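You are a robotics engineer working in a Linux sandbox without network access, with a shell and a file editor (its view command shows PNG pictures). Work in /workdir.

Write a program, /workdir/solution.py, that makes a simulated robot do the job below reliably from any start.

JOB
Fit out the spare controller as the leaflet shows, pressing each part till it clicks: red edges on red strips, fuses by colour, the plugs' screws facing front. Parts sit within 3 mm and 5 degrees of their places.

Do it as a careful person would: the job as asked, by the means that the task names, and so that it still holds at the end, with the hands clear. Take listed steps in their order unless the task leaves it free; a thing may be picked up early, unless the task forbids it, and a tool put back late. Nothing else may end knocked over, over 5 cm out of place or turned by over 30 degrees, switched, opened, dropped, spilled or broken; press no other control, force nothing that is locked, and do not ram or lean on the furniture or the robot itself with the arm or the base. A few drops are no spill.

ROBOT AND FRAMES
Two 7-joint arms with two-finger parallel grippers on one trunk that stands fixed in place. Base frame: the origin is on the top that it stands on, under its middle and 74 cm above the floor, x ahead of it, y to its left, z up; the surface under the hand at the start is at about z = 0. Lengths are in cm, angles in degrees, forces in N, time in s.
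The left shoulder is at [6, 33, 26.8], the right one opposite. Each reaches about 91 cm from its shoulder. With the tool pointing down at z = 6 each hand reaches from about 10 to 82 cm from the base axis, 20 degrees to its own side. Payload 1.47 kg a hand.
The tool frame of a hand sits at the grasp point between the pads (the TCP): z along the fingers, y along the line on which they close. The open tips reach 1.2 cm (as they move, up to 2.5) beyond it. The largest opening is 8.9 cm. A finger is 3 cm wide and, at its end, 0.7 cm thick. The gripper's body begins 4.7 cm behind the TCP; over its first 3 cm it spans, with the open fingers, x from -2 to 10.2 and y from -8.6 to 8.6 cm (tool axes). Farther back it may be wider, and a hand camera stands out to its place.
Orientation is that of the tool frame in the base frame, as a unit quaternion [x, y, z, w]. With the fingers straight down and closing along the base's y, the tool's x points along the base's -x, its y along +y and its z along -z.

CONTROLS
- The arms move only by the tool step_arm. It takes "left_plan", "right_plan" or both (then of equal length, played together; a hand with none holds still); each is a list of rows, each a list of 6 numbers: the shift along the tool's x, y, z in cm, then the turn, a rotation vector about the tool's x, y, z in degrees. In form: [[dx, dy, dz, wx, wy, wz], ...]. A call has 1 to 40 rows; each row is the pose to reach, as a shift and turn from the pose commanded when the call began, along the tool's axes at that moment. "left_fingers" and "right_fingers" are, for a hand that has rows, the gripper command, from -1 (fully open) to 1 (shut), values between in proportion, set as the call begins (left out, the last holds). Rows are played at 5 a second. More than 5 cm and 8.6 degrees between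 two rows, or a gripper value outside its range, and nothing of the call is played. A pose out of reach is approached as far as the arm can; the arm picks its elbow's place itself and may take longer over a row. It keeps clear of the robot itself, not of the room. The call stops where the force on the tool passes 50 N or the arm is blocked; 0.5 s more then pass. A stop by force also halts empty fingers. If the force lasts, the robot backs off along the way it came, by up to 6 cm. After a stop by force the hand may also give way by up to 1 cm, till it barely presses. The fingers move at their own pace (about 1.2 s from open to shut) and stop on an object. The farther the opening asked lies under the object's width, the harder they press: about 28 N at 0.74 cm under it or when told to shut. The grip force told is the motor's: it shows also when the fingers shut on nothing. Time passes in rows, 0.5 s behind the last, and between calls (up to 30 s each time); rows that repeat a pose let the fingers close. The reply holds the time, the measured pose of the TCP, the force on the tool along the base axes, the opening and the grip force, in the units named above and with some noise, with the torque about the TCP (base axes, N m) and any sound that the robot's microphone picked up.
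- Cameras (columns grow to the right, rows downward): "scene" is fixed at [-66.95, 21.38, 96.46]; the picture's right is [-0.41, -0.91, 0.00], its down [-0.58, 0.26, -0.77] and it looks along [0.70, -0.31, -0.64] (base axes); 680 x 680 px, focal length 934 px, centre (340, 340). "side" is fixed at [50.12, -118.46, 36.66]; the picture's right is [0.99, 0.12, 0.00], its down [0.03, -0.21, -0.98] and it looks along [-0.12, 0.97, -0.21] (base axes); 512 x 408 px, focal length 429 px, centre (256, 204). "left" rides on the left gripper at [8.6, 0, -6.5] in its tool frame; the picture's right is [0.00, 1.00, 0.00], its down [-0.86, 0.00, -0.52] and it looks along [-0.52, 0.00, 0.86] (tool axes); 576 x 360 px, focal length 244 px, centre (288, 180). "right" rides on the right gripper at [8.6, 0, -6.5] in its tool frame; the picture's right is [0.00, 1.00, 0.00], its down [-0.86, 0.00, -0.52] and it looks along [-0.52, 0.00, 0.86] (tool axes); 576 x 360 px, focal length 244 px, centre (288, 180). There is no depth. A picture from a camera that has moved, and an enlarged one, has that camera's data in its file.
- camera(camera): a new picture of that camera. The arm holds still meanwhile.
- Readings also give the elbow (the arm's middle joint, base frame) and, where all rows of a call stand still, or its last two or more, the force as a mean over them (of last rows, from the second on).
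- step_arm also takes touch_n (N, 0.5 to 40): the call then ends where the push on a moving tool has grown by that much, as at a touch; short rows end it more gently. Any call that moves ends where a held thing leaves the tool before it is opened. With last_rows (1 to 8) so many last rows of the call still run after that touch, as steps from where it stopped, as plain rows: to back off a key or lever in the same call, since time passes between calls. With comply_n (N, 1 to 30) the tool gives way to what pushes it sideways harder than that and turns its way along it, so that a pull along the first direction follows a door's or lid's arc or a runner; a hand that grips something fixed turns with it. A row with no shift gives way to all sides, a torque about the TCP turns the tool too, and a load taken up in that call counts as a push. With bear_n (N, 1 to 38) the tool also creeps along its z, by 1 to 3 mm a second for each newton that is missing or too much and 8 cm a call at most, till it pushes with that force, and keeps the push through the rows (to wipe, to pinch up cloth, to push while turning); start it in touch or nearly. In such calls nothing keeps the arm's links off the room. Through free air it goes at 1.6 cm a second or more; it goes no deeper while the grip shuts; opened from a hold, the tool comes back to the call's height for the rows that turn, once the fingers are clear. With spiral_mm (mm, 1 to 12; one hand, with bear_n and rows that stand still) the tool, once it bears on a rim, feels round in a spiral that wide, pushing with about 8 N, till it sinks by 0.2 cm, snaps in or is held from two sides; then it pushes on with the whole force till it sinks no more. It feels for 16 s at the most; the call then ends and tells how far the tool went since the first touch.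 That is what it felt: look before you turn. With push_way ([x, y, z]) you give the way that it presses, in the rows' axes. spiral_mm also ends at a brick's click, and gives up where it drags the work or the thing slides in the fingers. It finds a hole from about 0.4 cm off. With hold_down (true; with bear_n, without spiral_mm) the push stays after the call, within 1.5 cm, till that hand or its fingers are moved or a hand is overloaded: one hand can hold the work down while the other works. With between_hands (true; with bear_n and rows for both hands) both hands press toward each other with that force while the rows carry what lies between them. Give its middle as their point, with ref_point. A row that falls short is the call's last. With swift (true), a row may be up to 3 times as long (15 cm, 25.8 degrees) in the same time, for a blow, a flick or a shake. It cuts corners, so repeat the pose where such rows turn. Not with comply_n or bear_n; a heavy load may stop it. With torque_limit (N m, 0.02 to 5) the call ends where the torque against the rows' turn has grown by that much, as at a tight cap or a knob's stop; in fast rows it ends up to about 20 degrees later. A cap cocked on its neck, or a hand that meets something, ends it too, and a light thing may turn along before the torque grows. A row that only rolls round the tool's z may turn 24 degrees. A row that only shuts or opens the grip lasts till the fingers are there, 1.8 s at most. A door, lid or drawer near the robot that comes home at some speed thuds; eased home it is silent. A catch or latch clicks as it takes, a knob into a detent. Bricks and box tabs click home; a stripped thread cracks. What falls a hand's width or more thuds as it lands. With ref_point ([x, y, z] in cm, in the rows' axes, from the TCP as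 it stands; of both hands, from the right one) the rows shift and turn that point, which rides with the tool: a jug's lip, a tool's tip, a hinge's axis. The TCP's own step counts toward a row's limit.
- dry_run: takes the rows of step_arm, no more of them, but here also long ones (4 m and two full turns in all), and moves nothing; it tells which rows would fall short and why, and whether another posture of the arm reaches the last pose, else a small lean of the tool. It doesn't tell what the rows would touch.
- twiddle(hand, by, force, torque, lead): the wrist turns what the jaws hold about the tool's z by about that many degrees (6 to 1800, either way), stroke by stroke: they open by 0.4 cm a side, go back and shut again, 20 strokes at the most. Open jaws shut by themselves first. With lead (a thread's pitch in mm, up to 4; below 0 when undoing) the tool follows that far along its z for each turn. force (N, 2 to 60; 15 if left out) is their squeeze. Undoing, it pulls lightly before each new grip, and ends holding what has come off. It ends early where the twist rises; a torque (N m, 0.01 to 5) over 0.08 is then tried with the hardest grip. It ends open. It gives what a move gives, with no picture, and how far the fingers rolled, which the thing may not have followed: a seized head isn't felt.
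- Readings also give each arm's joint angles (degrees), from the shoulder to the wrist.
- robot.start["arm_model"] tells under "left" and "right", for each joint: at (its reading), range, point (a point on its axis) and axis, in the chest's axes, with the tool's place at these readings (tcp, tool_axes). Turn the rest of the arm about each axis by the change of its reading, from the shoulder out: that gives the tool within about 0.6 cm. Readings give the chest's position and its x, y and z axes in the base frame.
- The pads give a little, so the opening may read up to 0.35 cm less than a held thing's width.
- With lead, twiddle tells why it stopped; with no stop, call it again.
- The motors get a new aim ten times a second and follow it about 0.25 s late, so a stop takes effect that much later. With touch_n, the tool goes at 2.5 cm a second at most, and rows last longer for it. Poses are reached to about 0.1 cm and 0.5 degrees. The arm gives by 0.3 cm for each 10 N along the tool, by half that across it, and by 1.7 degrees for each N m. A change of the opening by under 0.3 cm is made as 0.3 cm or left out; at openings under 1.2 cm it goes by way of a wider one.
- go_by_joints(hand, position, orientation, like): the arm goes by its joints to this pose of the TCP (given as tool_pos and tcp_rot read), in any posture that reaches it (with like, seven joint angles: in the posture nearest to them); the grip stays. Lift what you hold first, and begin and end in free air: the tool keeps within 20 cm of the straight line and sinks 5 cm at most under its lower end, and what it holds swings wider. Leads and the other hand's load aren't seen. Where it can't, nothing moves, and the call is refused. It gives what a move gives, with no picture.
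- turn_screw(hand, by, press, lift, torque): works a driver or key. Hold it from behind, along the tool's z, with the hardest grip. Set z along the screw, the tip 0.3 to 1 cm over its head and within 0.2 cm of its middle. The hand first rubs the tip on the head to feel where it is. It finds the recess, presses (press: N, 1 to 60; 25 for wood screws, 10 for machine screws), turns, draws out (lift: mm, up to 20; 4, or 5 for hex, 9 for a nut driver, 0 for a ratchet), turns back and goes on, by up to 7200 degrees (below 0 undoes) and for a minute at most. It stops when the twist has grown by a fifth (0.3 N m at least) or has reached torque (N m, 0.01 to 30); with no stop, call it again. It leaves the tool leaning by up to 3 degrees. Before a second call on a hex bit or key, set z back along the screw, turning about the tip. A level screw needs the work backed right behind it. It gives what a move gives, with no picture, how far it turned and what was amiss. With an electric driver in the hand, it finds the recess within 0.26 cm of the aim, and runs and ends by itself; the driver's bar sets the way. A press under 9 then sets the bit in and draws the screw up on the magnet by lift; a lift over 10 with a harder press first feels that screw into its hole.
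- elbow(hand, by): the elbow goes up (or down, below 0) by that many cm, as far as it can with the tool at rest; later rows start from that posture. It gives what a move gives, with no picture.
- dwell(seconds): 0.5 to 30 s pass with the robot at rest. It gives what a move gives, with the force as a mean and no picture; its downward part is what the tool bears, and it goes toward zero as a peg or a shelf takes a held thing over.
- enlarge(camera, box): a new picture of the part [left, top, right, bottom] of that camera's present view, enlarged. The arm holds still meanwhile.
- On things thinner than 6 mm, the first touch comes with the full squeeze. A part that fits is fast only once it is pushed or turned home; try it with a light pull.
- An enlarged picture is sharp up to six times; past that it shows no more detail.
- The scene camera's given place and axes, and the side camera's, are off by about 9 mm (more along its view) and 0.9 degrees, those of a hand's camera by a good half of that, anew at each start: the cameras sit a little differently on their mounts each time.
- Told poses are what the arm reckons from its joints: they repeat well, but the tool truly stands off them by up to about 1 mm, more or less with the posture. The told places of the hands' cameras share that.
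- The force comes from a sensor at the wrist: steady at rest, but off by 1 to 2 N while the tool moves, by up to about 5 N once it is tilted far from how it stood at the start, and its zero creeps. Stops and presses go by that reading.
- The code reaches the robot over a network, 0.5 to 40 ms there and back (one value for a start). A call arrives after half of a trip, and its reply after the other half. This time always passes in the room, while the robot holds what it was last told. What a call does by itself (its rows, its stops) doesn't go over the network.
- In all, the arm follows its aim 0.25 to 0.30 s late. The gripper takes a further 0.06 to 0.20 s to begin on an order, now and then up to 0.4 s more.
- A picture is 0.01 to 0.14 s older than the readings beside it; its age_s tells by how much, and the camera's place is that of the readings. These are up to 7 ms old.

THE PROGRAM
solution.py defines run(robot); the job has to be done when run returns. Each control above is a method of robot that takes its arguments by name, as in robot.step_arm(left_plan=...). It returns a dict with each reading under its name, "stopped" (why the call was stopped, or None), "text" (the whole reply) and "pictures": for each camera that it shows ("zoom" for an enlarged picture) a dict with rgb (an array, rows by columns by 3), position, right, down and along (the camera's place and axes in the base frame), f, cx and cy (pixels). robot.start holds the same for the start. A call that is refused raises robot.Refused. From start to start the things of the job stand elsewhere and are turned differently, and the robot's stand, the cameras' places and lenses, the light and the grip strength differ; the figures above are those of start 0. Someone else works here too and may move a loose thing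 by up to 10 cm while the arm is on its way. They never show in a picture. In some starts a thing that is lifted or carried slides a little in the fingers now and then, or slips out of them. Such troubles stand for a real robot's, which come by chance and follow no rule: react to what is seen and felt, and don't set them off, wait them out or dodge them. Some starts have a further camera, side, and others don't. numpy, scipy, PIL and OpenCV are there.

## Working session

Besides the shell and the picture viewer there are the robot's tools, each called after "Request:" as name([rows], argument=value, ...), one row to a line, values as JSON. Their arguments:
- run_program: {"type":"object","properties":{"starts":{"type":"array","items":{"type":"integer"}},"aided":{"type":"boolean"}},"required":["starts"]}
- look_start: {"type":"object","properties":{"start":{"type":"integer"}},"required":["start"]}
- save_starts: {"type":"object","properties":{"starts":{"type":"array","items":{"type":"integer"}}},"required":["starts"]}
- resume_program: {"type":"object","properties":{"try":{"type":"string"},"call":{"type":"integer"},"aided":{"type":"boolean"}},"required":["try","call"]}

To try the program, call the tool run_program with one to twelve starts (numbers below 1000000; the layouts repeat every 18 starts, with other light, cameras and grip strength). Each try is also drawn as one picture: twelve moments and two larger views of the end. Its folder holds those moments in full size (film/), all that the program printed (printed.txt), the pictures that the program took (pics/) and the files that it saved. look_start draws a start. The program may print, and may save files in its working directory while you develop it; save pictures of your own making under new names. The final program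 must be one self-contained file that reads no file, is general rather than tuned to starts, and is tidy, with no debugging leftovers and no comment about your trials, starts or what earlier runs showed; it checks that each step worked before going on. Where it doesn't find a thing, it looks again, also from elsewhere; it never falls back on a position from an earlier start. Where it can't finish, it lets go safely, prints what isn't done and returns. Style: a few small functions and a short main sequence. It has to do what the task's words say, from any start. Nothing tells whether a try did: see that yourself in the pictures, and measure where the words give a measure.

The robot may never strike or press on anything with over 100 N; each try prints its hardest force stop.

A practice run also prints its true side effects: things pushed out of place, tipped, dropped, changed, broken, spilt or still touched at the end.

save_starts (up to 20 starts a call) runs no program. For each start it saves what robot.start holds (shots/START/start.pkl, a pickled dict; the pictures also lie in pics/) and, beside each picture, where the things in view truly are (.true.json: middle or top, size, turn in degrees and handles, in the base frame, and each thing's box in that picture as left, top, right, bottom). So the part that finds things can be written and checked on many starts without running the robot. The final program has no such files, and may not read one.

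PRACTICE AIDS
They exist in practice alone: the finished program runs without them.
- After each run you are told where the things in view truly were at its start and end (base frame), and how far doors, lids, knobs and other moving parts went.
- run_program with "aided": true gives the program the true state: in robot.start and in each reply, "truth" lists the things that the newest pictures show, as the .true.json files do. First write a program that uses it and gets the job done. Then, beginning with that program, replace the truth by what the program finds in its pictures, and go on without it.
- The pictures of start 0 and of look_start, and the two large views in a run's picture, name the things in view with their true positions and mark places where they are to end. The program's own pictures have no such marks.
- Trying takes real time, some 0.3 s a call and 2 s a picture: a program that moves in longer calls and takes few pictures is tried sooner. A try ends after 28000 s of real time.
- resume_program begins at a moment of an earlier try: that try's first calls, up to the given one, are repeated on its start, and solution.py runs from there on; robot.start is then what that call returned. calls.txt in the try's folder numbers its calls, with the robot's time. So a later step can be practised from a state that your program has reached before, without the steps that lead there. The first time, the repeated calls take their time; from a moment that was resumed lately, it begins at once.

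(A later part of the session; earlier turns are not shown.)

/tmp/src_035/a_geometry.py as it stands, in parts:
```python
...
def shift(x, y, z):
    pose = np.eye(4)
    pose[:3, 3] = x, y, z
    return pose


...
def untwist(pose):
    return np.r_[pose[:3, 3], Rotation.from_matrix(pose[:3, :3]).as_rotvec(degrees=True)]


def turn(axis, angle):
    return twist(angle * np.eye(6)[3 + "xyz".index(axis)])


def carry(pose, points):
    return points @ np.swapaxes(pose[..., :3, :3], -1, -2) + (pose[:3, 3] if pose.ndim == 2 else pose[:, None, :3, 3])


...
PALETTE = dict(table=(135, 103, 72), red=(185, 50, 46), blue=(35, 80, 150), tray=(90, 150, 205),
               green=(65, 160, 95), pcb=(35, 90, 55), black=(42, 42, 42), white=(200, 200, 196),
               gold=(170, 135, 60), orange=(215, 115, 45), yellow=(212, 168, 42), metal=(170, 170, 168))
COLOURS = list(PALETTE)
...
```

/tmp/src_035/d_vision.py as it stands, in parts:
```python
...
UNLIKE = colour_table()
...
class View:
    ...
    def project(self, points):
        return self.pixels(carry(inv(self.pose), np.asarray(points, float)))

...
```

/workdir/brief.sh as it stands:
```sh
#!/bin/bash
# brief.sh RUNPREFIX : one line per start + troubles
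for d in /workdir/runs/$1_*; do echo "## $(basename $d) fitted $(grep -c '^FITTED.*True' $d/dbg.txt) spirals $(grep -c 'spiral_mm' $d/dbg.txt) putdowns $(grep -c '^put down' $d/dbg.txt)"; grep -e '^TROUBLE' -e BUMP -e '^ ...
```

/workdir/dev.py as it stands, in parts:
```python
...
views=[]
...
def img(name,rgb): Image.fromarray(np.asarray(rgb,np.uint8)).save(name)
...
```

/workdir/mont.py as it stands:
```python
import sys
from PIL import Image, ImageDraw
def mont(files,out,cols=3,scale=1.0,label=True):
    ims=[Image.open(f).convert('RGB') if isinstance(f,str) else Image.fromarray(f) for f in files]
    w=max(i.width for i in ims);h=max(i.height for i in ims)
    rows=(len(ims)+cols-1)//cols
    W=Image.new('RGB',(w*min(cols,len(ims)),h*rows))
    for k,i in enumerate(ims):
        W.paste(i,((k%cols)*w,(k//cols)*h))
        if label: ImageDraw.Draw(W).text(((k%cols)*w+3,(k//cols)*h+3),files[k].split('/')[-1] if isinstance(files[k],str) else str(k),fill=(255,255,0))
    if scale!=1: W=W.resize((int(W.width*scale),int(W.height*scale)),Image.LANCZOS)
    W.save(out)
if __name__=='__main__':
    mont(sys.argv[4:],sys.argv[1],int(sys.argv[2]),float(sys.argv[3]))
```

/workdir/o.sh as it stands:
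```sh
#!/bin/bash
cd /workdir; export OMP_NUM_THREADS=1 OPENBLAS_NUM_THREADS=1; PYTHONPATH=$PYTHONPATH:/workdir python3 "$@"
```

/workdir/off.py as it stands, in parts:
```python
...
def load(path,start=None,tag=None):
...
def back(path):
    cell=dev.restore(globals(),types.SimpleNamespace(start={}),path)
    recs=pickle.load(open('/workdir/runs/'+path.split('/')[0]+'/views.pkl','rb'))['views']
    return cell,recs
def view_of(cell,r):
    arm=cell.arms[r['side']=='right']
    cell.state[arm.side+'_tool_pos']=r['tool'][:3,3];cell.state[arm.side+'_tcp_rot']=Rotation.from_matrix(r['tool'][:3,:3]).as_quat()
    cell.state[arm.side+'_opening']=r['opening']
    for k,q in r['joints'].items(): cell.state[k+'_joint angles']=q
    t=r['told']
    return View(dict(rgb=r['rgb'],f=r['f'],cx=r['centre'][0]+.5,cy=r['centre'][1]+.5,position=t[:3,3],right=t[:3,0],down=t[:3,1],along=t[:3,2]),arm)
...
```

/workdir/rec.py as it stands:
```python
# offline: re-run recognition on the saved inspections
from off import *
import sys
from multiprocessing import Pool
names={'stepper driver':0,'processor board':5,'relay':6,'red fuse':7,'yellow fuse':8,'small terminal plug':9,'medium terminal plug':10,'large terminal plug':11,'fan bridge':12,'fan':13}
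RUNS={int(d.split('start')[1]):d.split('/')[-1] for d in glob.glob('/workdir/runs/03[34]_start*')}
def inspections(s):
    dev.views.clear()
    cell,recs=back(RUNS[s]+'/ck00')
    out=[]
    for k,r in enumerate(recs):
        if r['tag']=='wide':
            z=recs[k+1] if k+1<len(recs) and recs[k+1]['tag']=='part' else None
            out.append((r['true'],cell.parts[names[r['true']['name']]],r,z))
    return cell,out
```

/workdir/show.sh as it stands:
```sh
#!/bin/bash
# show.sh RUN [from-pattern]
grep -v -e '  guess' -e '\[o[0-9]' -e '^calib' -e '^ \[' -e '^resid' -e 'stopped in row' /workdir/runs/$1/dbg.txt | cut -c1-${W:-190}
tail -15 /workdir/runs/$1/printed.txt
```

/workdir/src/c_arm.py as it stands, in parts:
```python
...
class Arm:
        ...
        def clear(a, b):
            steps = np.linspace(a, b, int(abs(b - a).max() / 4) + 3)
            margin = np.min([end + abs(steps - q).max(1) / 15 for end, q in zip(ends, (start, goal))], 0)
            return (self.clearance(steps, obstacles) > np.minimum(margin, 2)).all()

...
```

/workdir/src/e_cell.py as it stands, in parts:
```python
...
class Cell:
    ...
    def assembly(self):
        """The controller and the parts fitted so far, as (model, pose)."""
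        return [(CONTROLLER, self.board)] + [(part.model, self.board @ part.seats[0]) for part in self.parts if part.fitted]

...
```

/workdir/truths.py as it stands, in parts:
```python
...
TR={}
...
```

```bash
cd /workdir; W=150 ./show.sh 038_start27 | grep -v -e '^  bear' -e '^track' -e '^lined' -e '^table at' -e '^hover' -e '^grasp' -e '^take' -e '^seated' -e 'heard' | head -90; ls runs/038_start28 | head -40
```

```text
board [ 28.501 -12.877  -0.018   0.055   0.128 -90.03 ]
inspect right [ 33.2 -13.7   1. ] fan bridge quality 0.18 t=77
inspect right [ 33.2 -13.7   1. ] fan bridge quality 0.17 t=82
inspect left [ 23.3 -13.1   1. ] fan bridge quality 0.01 t=91
inspect left [ 23.3 -13.1   1. ] fan bridge quality 0.01 t=95
inspect right [28.1 -9.9  1. ] fan bridge quality 0.14 t=104
inspect right [28.1 -9.9  1. ] fan bridge quality 0.26 t=108
inspect right [ 39.8 -40.5   1. ] fan bridge quality 0.80 t=112
===== stepper driver 1 t=112.2 cpu 29
inspect left [37.6  5.3  1. ] stepper driver 1 quality 0.68 t=118
ways ['2.5 l low 1.4', '2.7 r low 1.4', '3.2 l low 1.4', '3.2 r low 1.4']
FITTED stepper driver 1 True t=184
===== stepper driver 2 t=184.3 cpu 41
inspect left [19.1 -7.9  1. ] stepper driver 2 quality 0.57 t=192
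ways []
ways ['1.5 l loose 1.4', '2.0 l loose 1.4', '2.2 r loose 1.4', '2.2 l loose 1.4']
put down [24.  9.  0.] 0 47
inspect right [23.4  9.1  1. ] stepper driver 2 quality 0.67 t=237
ways ['2.4 l low 1.4', '2.8 r low 1.4', '3.0 l low 1.4', '3.1 r low 1.4']
REFUSED left [  57.8  -26.7    2.7  167.7  -20.9   33.7 -102.2] [ 37.971  -4.24   -5.77  164.9   -14.63  -21.341 -53.209]
FITTED stepper driver 2 True t=316
===== stepper driver 3 t=315.8 cpu 72
inspect left [32.4  4.1  1. ] stepper driver 3 quality 0.77 t=324
ways ['1.9 l low 1.4', '2.6 r low 1.4', '3.1 l low 1.4', '3.2 r low 1.4']
   ~ step_arm #280 t=403.5 ['the right tool went since the first touch: [0.03, -0.01, -0.07]']
FITTED stepper driver 3 True t=435
===== stepper driver 4 t=435.2 cpu 90
inspect right [15.6  3.6  1. ] stepper driver 4 quality 0.71 t=446
ways ['2.3 l low 1.4', '2.8 r low 1.4', '3.4 r low 1.4', '3.7 l low 1.4']
FITTED stepper driver 4 True t=543
===== stepper driver 5 t=543.3 cpu 107
inspect left [23.5 28.3  1. ] stepper driver 5 quality 0.58 t=554
ways ['3.3 r low 1.4', '3.6 r low 1.4', '3.8 r low 1.4', '4.3 r low 1.4']
TROUBLE stepper driver 5 the stepper driver 5 slipped out of the fingers t=608
inspect left [20.4 -8.5  1. ] stepper driver 5 quality 0.63 t=630
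ways []
ways ['2.6 l loose 1.4', '3.4 r loose 1.4', '3.9 r loose 1.4', '4.1 l loose 1.4']
put down [33.  6.  0.] 0 49
inspect left [33.3  6.9  1. ] stepper driver 5 quality 0.72 t=674
ways ['2.7 l low 1.4', '2.9 r low 1.4', '3.7 r low 1.4', '3.8 l low 1.4']
REFUSED left [ 40.3  -6.1  -3.1 148.3  25.1  37.4  82.4] [ 14.573   5.115  12.236 148.59  -19.13  -17.696  27.006]
REFUSED left [ 36.2  -0.5  -4.3 148.3   2.4  10.2  55. ] [ 14.573   5.115  12.236 148.59  -19.13  -17.696  27.006]
REFUSED right [ 57.4   7.    5.4 134.7  98.1  -5.6 118.8] [ 41.825 -10.674   5.777 149.865  51.339  18.837 118.585]
FITTED stepper driver 5 True t=759
===== processor board t=758.9 cpu 154
inspect right [ 14.7 -41.1   1. ] fan quality 0.84 t=769
inspect left [40.7 12.6  1. ] processor board quality 0.95 t=776
ways ['0.9 l top 1.4', '1.7 r top 1.4', '2.1 r top 1.4', '2.2 r top 1.4']
FITTED processor board True t=846
===== relay t=846.3 cpu 174
inspect left [40.9  0.6  1. ] relay quality 0.83 t=855
ways ['1.7 r low 1.4', '2.1 l low 1.4', '2.4 r low 1.4', '2.9 l low 1.4']
FITTED relay True t=949
===== red fuse t=949.4 cpu 189
inspect right [ 43.7 -57.6   1. ] red fuse quality 0.95 t=959
ways ['1.9 r low 1.4', '2.6 r low 1.4']
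FITTED red fuse True t=1023
===== yellow fuse t=1023.3 cpu 202
inspect right [ 24.1 -32.    1. ] yellow fuse quality 0.83 t=1037
ways ['1.8 l top 1.4', '2.4 l top 1.4', '2.8 l top 1.4', '3.4 l top 1.4']
FITTED yellow fuse True t=1090
===== 3-pole plug t=1089.5 cpu 214
inspect left [ 18.4 -16.7   1. ] 4-pole plug quality 0.78 t=1098
inspect right [ 38.8 -25.6   1. ] 6-pole plug quality 0.83 t=1112
inspect right [ 32.7 -37.4   1. ] 3-pole plug quality 0.83 t=1121
ways ['2.1 r top 1.4', '3.1 r top 1.4', '3.1 r top 1.4', '3.3 r top 1.4']
FITTED 3-pole plug True t=1174
===== 4-pole plug t=1173.5 cpu 245
inspect right [ 38.8 -25.6   1. ] 6-pole plug quality 0.94 t=1183
inspect left [ 18.6 -16.9   1. ] 4-pole plug quality 0.71 t=1195
ways ['0.4 l top 1.4', '1.4 l top 1.4', '2.7 l top 1.4', '3.4 r top 1.4']
FITTED 4-pole plug True t=1240
===== 6-pole plug t=1239.5 cpu 266
inspect right [ 38.8 -25.5   1. ] 6-pole plug quality 0.95 t=1249
ways ['2.0 r low 1.4', '2.4 l low 1.4', '3.2 r low 1.4', '3.6 l low 1.4']
stepper driver 5: the stepper driver 5 slipped out of the fingers
calls.txt
ck00.pkl
ck00hover.pkl
ck01.pkl
ck01hover.pkl
ck02.pkl
ck02hover.pkl
ck03.pkl
ck03hover.pkl
ck04.pkl
ck04hover.pkl
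ck05.pkl
ck05hover.pkl
ck06.pkl
ck06hover.pkl
ck07.pkl
ck07hover.pkl
ck08.pkl
ck08hover.pkl
ck09.pkl
ck09hover.pkl
ck10.pkl
ck10hover.pkl
ck11.pkl
dbg.txt
field.npy
film
film.png
o001_track_0.png
o001_track_1.png
o002_track_0.png
o003_track_0.png
o003_track_1.png
o004_track_0.png
o004_track_1.png
o005_track_0.png
o005_track_1.png
o006_track_0.png
o006_track_1.png
o007_track_0.png
```

```bash
cd /workdir; ./brief.sh 038 | cut -c1-150 | head -70; python3 - <<'E'
import json,glob
d=json.load(open(glob.glob('/workdir/shots/0/pics/*scene.true.json')[0]))
t=d['things'] if isinstance(d,dict) else d
for x in t[:4]: print(x)
E
```

```text
## 038_start19 fitted 5 spirals 2 putdowns 0
TROUBLE processor board the processor board didn't click t=636
TROUBLE processor board the processor board is nowhere to be found t=987
   BUMP {'hand': 'left', 'position': [46.3, 59.1, 14.5], 'like': [-28.1, 10.8, 5.8, 119.7, -32.3, 58.1, 117.4], 'orientation': [0.5, 0.8, 0.1, -0.2]} 
TROUBLE processor board the left arm met something on its way t=1285
TROUBLE processor board the processor board is nowhere to be found t=1675
## 038_start21 fitted 12 spirals 4 putdowns 1
TROUBLE stepper driver 2 the stepper driver 2 is no longer where it was t=239
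## 038_start22 fitted 14 spirals 1 putdowns 3
TROUBLE stepper driver 2 the stepper driver 2 is no longer where it was t=193
   BUMP {'hand': 'left', 'position': [41.6, -19.4, 12.6], 'like': [37.1, 64.0, 0.1, 49.6, 52.2, 99.5, -54.2], 'orientation': [0.6, -0.6, -0.2, 0.5]} [
TROUBLE relay the left arm met something on its way t=743
## 038_start23 fitted 14 spirals 6 putdowns 1
TROUBLE stepper driver 2 the fingers missed the stepper driver 2 t=246
TROUBLE processor board the processor board didn't click t=789
   BUMP {'bear_n': 28, 'push_way': [-0.0, -0.0, 1.0], 'comply_n': 1} [('left_tool_pos', [24.53, -13.83, 7.11]), ('left_wrist_force', [0.5, 0.0, 0.2]),
## 038_start27 fitted 11 spirals 2 putdowns 2
   ~ go_by_joints #400 t=607.7 ['heard: thud', 'stopped (left hand): the held thing left the tool; the commanded pose is now the measured one']
TROUBLE stepper driver 5 the stepper driver 5 slipped out of the fingers t=608
## 038_start28 fitted 11 spirals 3 putdowns 3
   ~ go_by_joints #179 t=245.6 ['stopped (left hand): the held thing left the tool; the commanded pose is now the measured one']
TROUBLE stepper driver 2 the stepper driver 2 slipped out of the fingers t=246
TROUBLE stepper driver 2 no hand can get at the stepper driver 2 t=257
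   ~ go_by_joints #428 t=637.2 ['heard: thud', 'stopped (left hand): the held thing left the tool; the commanded pose is now the measured one']
TROUBLE stepper driver 5 the stepper driver 5 slipped out of the fingers t=637
   BUMP {'bear_n': 28, 'push_way': [-0.0, -0.0, 1.0], 'comply_n': 1} [('left_tool_pos', [24.57, -13.91, 7.07]), ('left_wrist_force', [1.4, 0.4, 0.5]),
TROUBLE red fuse the other hand missed the red fuse t=1020
TROUBLE 3-pole plug the 3-pole plug is nowhere to be found t=1277
   ~ step_arm #1281 t=1828.9 ['stopped in row 5 (right hand): the held thing left the tool; the commanded pose is now the measured ']
TROUBLE 4-pole plug the 4-pole plug slipped out of the fingers t=1829
   ~ go_by_joints #1384 t=2005.8 ['stopped (left hand): the held thing left the tool; the commanded pose is now the measured one']
TROUBLE 6-pole plug the 6-pole plug slipped out of the fingers t=2006
## 038_start29 fitted 14 spirals 5 putdowns 1
   BUMP {'bear_n': 28, 'push_way': [-0.0, 0.0, 1.0], 'comply_n': 1} [('left_tool_pos', [38.99, 0.74, 13.29]), ('left_wrist_force', [0.0, -0.2, 0.1]), 
TROUBLE stepper driver 3 the stepper driver 3 is no longer where it was t=427
   BUMP {'bear_n': 28, 'push_way': [0.0, 0.0, 1.0], 'comply_n': 1} [('left_tool_pos', [24.51, -13.84, 7.04]), ('left_wrist_force', [0.2, -0.3, 0.5]), 
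## 038_start30 fitted 14 spirals 1 putdowns 1
TROUBLE relay the fingers missed the relay t=590
## 038_start32 fitted 14 spirals 5 putdowns 0
TROUBLE stepper driver 2 the stepper driver 2 is no longer where it was t=216
## 038_start34 fitted 14 spirals 4 putdowns 1
   BUMP {'bear_n': 28, 'push_way': [0.0, -0.0, 1.0], 'comply_n': 1} [('left_tool_pos', [40.87, 5.15, 13.4]), ('left_wrist_force', [0.0, -0.4, -0.1]), 
   BUMP {'bear_n': 28, 'push_way': [0.0, 0.0, 1.0], 'comply_n': 1} [('left_tool_pos', [29.32, -15.68, 6.19]), ('left_wrist_force', [-0.8, 0.9, 2.2]), 
TROUBLE relay the fingers missed the relay t=760
## 038_start35 fitted 14 spirals 6 putdowns 4
   BUMP {'left_fingers': 1.0} [('left_tool_pos', [19.49, -10.79, 4.1]), ('left_wrist_force', [0.5, 0.0, 1.0]), ('left_joint angles', [72.9, 18.3, 4.6,
TROUBLE stepper driver 2 the fingers missed the stepper driver 2 t=303
TROUBLE processor board the processor board didn't click t=871
TROUBLE processor board the processor board didn't click t=946
TROUBLE processor board the processor board didn't click t=1016
TROUBLE yellow fuse the yellow fuse didn't click t=1481
{'name': 'stepper driver', 'centre': [27.2, -33.1, 0.7], 'size': [1.6, 2.0, 2.3], 'yaw': 84.0, 'tilt': 105, 'foot_top_z': [-0.3, 1.8], 'box': [412, 354, 430, 371]}
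{'name': 'stepper driver', 'centre': [43.8, -23.6, 0.7], 'size': [1.6, 2.0, 2.3], 'yaw': 151.0, 'tilt': 105, 'foot_top_z': [-0.3, 1.8], 'box': [318, 309, 329, 325]}
{'name': 'stepper driver', 'centre': [22.8, -1.5, 0.7], 'size': [1.6, 2.0, 2.3], 'yaw': 107.0, 'tilt': 105, 'foot_top_z': [-0.3, 1.8], 'box': [224, 431, 246, 452]}
{'name': 'stepper driver', 'centre': [20.5, -27.1, 0.7], 'size': [1.6, 2.0, 2.3], 'yaw': -97.0, 'tilt': 105, 'foot_top_z': [-0.3, 1.8], 'box': [395, 393, 414, 411]}
```

```bash
cd /workdir; python3 - <<'E'
import glob,re,collections
res=collections.defaultdict(list)
for f in sorted(glob.glob('runs/03[58]_*/dbg.txt')):
    part=None;snap=False;top=False
    for l in open(f):
        if l.startswith('====='): part=' '.join(l.split()[1:-3]);snap=False;top=False
        if l.startswith('seated'): top=True
        if l.startswith('lined'): top=False
        if 'heard' in l and ('snap' in l or 'click' in l): snap=True
        elif snap and l.startswith('  bear'):
            res[re.sub(r' \d$','',part)].append(l.split()[1]+('t' if top else ''));snap=False
for k,v in res.items(): print(k,sorted(collections.Counter(v).items()))
E
cat rec2.py | head -40
```

```text
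stepper driver [('11', 1), ('15', 12), ('20', 29), ('22t', 3), ('24', 28), ('25', 3), ('28t', 8), ('32', 1)]
processor board [('15', 1), ('20', 6), ('24', 3), ('28t', 3), ('32', 2), ('33t', 1)]
relay [('24', 3), ('25', 3), ('28t', 6), ('32', 2), ('33t', 2)]
red fuse [('15', 9), ('20', 6), ('24', 1)]
yellow fuse [('15', 4), ('20', 9), ('24', 2)]
3-pole plug [('15', 5), ('20', 8), ('24', 2)]
4-pole plug [('15', 2), ('15t', 1), ('20', 7), ('24', 5)]
6-pole plug [('15', 1), ('20', 4), ('24', 1), ('28t', 4), ('32', 1), ('33t', 2)]
fan bridge [('15', 1), ('20', 5), ('24', 3), ('25', 1), ('28t', 1)]
fan [('15', 1), ('20', 2), ('24', 5), ('28t', 1), ('32', 1), ('33t', 1)]
from rec import *
import time
dev.P=lambda *a:None
def job(s):
    cell,ins=inspections(s);out=[]
    for t,part,w,z in ins:
        if not z: continue
        v=view_of(cell,z);t0=time.process_time();res=[]
        for rival in {o.area:o for o in reversed(cell.parts) if o.colour==part.colour}.values():
            for rest in rival.rests:
                for g in guesses(v,rival.model,rest,z['spot'],4):
                    pose,share=settle([v],rival.model,g,[.3,.3,.1,2,2,8],cell.assembly()[:1])
                    alike,area=resemblance(v,rival.model,pose)
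                    res.append((share,alike,area,cell.parts.index(rival),pose))
        out.append((s,t,cell.parts.index(part),res,time.process_time()-t0))
    return out
if __name__=='__main__':
    with Pool(2) as p: r=sum(p.map(job,range(18),1),[])
    pickle.dump(r,open('/workdir/v/rec.pkl','wb'))
```

```bash
cd /workdir; cat truths.py | head -30; cat > /tmp/t.py <<'E'
from off import *
import json
for s in range(18):
    seen={}
    for f in glob.glob(f'/workdir/shots/{s}/pics/*.true.json'):
        d=json.load(open(f));d=d['things'] if isinstance(d,dict) else d
        for x in d: seen[(x['name'],tuple(x.get('centre',x.get('top',[0]))))]=x
    b=[x for x in seen.values() if x['name'].startswith('spare') or x['name']=='controller' or 'controller board' in x['name']]
    if s==0: print({x['name'] for x in seen.values()})
    if not b: continue
    B=shift(*b[0]['centre'][:2],0)@turn('z',b[0]['yaw'])
    print(s,b[0]['centre'][:2],b[0]['yaw'],[(x['name'][:9],carry(inv(B),np.array(x['centre'],float))[:2].round().tolist(),x['yaw']-b[0]['yaw']) for x in seen.values() if 'leaflet' in x['name']], 'far',max(round(norm(np.array(x['centre'][:2])-B[:2,3])) for x in seen.values() if 'leaflet' not in x['name'] and 'centre' in x))
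E
./o.sh /tmp/t.py
```

```text
import json,glob,numpy as np
TR={}
for s in range(18):
    th={}
    for f in glob.glob(f'/workdir/shots/{s}/pics/*.true.json'):
        for t in json.load(open(f))['things']: th[(t['name'],tuple(t['centre']))]=t
    TR[s]=list(th.values())
{'fan', 'red fuse', 'large terminal plug', 'relay', 'processor board', 'fan bridge', 'yellow fuse', 'stepper driver', 'medium terminal plug', 'controller leaflet', 'small terminal plug', 'fuse holder'}
```

```bash
cd /workdir; cat > /tmp/t.py <<'E'
from off import *
from truths import TR
import os
ims=[]
for s in range(18):
    c=[d for d in sorted(glob.glob('runs/03[3-8]_start*')) if int(d.split('start')[1])%18==s and os.path.exists(d+'/views.pkl')]
    d=pickle.load(open(c[-1]+'/views.pkl','rb'));B=d.get('board')
    if B is None: print(s,'none',d.keys());continue
    L=[x for x in TR[s] if 'leaflet' in x['name']]
    P=np.array([carry(inv(B),np.array(x['centre'],float))[:2] for x in TR[s] if 'leaflet' not in x['name']])
    print(s,untwist(B)[[0,1,5]].round(),[(carry(inv(B),np.array(x['centre'],float))[:2].round().tolist(),round(x['yaw']-untwist(B)[5]),x['size']) for x in L],'parts',P.min(0).round(),P.max(0).round(),norm(P,axis=1).max().round())
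    del d
E
./o.sh /tmp/t.py
```

```text
0 [ 29. -17. -45.] [([8.0, 30.0], -9, [42.0, 19.3, 26.5])] parts [-33. -13.] [40. 21.] 45.0
1 [ 29. -13. -90.] [([-5.0, 32.0], -5, [42.0, 19.3, 26.5])] parts [-28. -11.] [44. 18.] 45.0
2 [ 26. -14. -45.] [([-1.0, 30.0], 2, [42.0, 19.3, 26.5])] parts [-29. -21.] [40. 28.] 41.0
3 [ 36. -24. -45.] [([-5.0, 32.0], -5, [42.0, 19.3, 26.5])] parts [-28. -12.] [37. 25.] 40.0
4 [ 29. -17. -45.] [([-1.0, 28.0], 2, [42.0, 19.3, 26.5])] parts [-27. -18.] [37. 30.] 40.0
5 [ 29. -13. -90.] [([-4.0, 25.0], 0, [42.0, 19.3, 26.5])] parts [-42. -11.] [38. 24.] 43.0
6 [ 29. -17. -45.] [([-0.0, 31.0], 3, [42.0, 19.3, 26.5])] parts [-42.  -9.] [39. 27.] 42.0
7 [ 18.  -3. -90.] [([-0.0, 31.0], -2, [42.0, 19.3, 26.5])] parts [-33. -10.] [44. 24.] 46.0
8 [ 28. -13. -90.] [([-0.0, 29.0], 0, [42.0, 19.3, 26.5])] parts [-42. -14.] [36. 14.] 44.0
9 [ 29. -13. -90.] [([6.0, 29.0], -7, [42.0, 19.3, 26.5])] parts [-41. -14.] [45. 15.] 47.0
10 [ 29. -13. -90.] [([-7.0, 33.0], 3, [42.0, 19.3, 26.5])] parts [-33. -19.] [31. 19.] 35.0
11 [ 29. -13. -90.] [([-1.0, 29.0], 2, [42.0, 19.3, 26.5])] parts [-40. -16.] [34. 18.] 40.0
12 [ 33. -21. -45.] [([5.0, 29.0], -4, [42.0, 19.3, 26.5])] parts [-30. -11.] [34. 21.] 34.0
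13 [ 28. -13. -90.] [([1.0, 32.0], -3, [42.0, 19.3, 26.5])] parts [-35. -15.] [44. 18.] 45.0
14 [ 22. -10. -45.] [([6.0, 31.0], 5, [42.0, 19.3, 26.5])] parts [-24. -13.] [35. 30.] 39.0
15 [ 19.   7. -90.] [([-3.0, 32.0], 1, [42.0, 19.3, 26.5])] parts [-34. -12.] [36. 20.] 39.0
16 [ 29. -13. -90.] [] parts [-25. -11.] [56. 21.] 57.0
17 [ 28. -13. -90.] [([2.0, 31.0], 0, [42.0, 19.3, 26.5])] parts [-25. -15.] [44. 18.] 44.0
```

```bash
cd /workdir; cat > /tmp/t.py <<'E'
from off import *
cell,recs=back('038_start28/ck11')
R=[r for r in recs if r['tag'] in('wide','part') and r.get('part')=='6-pole plug'][-4:]
pickle.dump(R,open('v/onboard28.pkl','wb'))
ims=[]
for r in R:
    v=view_of(cell,r);print(r['tag'],v.size,v.f)
    image = np.zeros(v.size[::-1], np.uint8)
    pieces = [(c[:, 2].max(), colour, c) for model, pose in cell.assembly() for colour, c in zip(model.colour, carry(pose, model.corners).reshape(-1, 8, 3))]
    for _, colour, c in sorted(pieces, key=lambda p: p[0]):
        cv2.fillConvexPoly(image, cv2.convexHull(v.project(c).astype(np.int32)), int(colour))
    U=UNLIKE[:,v.levels[...,0],v.levels[...,1],v.levels[...,2]]
    behind=np.take_along_axis(U,image[None].astype(int),0)[0]
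    like=behind-U[COLOURS.index('green')]
    pal=np.array(list(PALETTE.values()),np.uint8)
    ims.append(np.hstack([v.rgb,pal[image],np.repeat(np.uint8(127+127*like)[...,None],3,2)]))
im=np.vstack(ims);im=cv2.resize(im,None,fx=1500/im.shape[1],fy=1500/im.shape[1],interpolation=cv2.INTER_AREA)
dev.img('v/a.png',im)
print([x for x in R[-1]['truth']['things'] if 'large' in x['name']] if isinstance(R[-1]['truth'],dict) else [x for x in R[-1]['truth'] if 'large' in x['name']])
E
./o.sh /tmp/t.py
```

```text
wide [576 360] 374.7
part [576 360] 1169.0
wide [576 360] 374.7
part [576 360] 1169.0
[{'name': 'large terminal plug', 'centre': [26.3, -18.9, 2.2], 'size': [3.0, 1.3, 2.1], 'yaw': -178.0, 'tilt': 110, 'foot_top_z': [1.2, 3.1]}]
```

View /workdir/v/a.png

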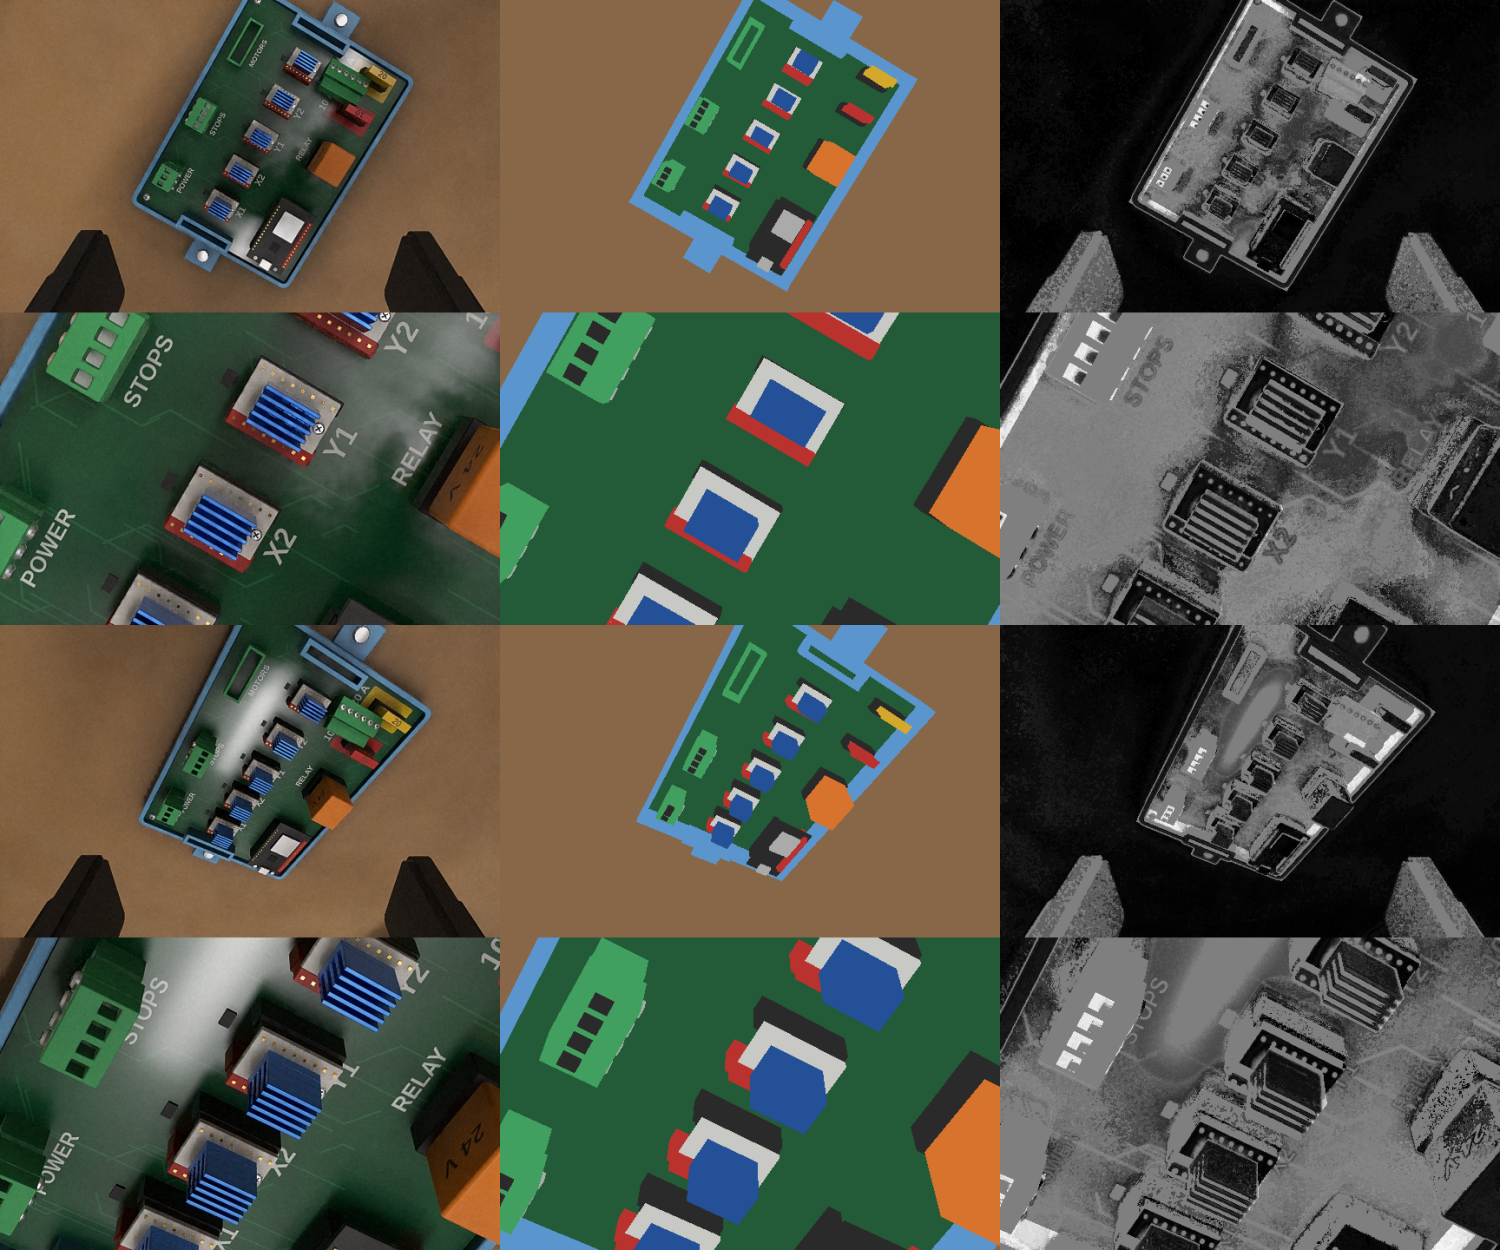

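```bash
cd /workdir; cat > /tmp/t.py <<'E'
from off import *
def paint(v,cell):
    image = np.zeros(v.size[::-1], np.uint8)
    pieces = [(c[:, 2].max(), colour, c) for model, pose in cell.assembly() for colour, c in zip(model.colour, carry(pose, model.corners).reshape(-1, 8, 3))]
    for _, colour, c in sorted(pieces, key=lambda p: p[0]):
        cv2.fillConvexPoly(image, cv2.convexHull(v.project(c).astype(np.int32)), int(colour))
    return image
dev.P=lambda *a:None
for s in (19,22,23,28,29,30,32,34,35):
    cell,recs=back(f'038_start{s}/ck00');dev.views.clear()
    out={}
    for r in [r for r in recs if r['tag']=='calib']:
        v=view_of(cell,r);im=paint(v,cell)
        for c in('pcb','green','tray','red','black'):
            m=cv2.erode(np.uint8(im==COLOURS.index(c)),np.ones((3,3)))>0
            if m.sum()>20: out.setdefault(c,[]).append(v.levels[m]*4+2)
    print(s,{c:[np.percentile(np.vstack(x),p,0).astype(int).tolist() for p in ((25,50,75) if c=='pcb' else (70,))] for c,x in out.items()})
    del recs,cell
E
./o.sh /tmp/t.py
```

```text
19 {'pcb': [[30, 54, 38], [38, 70, 46], [74, 90, 70]], 'green': [[34, 78, 46]], 'tray': [[78, 110, 134]], 'red': [[126, 42, 38]], 'black': [[42, 42, 38]]}
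22 {'pcb': [[30, 62, 42], [42, 74, 50], [74, 94, 78]], 'green': [[38, 90, 50]], 'tray': [[86, 126, 162]], 'red': [[138, 46, 38]], 'black': [[42, 42, 38]]}
23 {'pcb': [[30, 58, 38], [38, 66, 46], [58, 82, 62]], 'green': [[30, 74, 42]], 'tray': [[78, 110, 134]], 'red': [[126, 46, 38]], 'black': [[42, 38, 38]]}
28 {'pcb': [[26, 50, 34], [34, 62, 42], [62, 78, 58]], 'green': [[30, 70, 38]], 'tray': [[70, 102, 122]], 'red': [[110, 38, 34]], 'black': [[38, 38, 34]]}
29 {'pcb': [[30, 58, 38], [38, 66, 46], [54, 78, 62]], 'green': [[34, 78, 46]], 'tray': [[78, 110, 134]], 'red': [[130, 46, 42]], 'black': [[38, 38, 38]]}
30 {'pcb': [[26, 54, 34], [38, 66, 46], [74, 86, 70]], 'green': [[34, 78, 46]], 'tray': [[74, 106, 130]], 'red': [[114, 38, 34]], 'black': [[38, 38, 38]]}
32 {'pcb': [[30, 62, 42], [46, 78, 54], [86, 102, 82]], 'green': [[38, 86, 50]], 'tray': [[86, 122, 150]], 'red': [[138, 50, 42]], 'black': [[50, 46, 46]]}
34 {'pcb': [[30, 54, 34], [38, 70, 46], [66, 86, 66]], 'green': [[38, 82, 50]], 'tray': [[78, 110, 130]], 'red': [[118, 42, 38]], 'black': [[42, 42, 38]]}
35 {'pcb': [[30, 54, 38], [38, 70, 50], [62, 90, 70]], 'green': [[34, 78, 46]], 'tray': [[82, 114, 138]], 'red': [[138, 50, 42]], 'black': [[42, 42, 38]]}
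```

```bash
cd /workdir; sed -i 's/pcb=(35, 90, 55)/pcb=(27, 58, 37)/' src/a_geometry.py; cat > /tmp/t.py <<'E'
from off import *
cell,recs=back('038_start28/ck11')
R=pickle.load(open('v/onboard28.pkl','rb'))
ims=[]
for r in R[::2]:
    v=view_of(cell,r)
    image = np.zeros(v.size[::-1], np.uint8)
    pieces = [(c[:, 2].max(), colour, c) for model, pose in cell.assembly() for colour, c in zip(model.colour, carry(pose, model.corners).reshape(-1, 8, 3))]
    for _, colour, c in sorted(pieces, key=lambda p: p[0]):
        cv2.fillConvexPoly(image, cv2.convexHull(v.project(c).astype(np.int32)), int(colour))
    U=UNLIKE[:,v.levels[...,0],v.levels[...,1],v.levels[...,2]]
    behind=np.min([np.where(cv2.dilate(np.uint8(image==c),np.ones((5,5))),U[c],1) for c in np.unique(image)],0)
    ims.append(np.hstack([v.rgb[:,130:500]]+[np.repeat(np.uint8(127+127*(behind-U[COLOURS.index(c)]))[:,130:500,None],3,2) for c in('green','blue','black')]))
im=np.vstack(ims);im=cv2.resize(im,None,fx=1500/im.shape[1],fy=1500/im.shape[1],interpolation=cv2.INTER_AREA)
dev.img('v/a.png',im)
E
./o.sh /tmp/t.py
```

```text
(no output)
```

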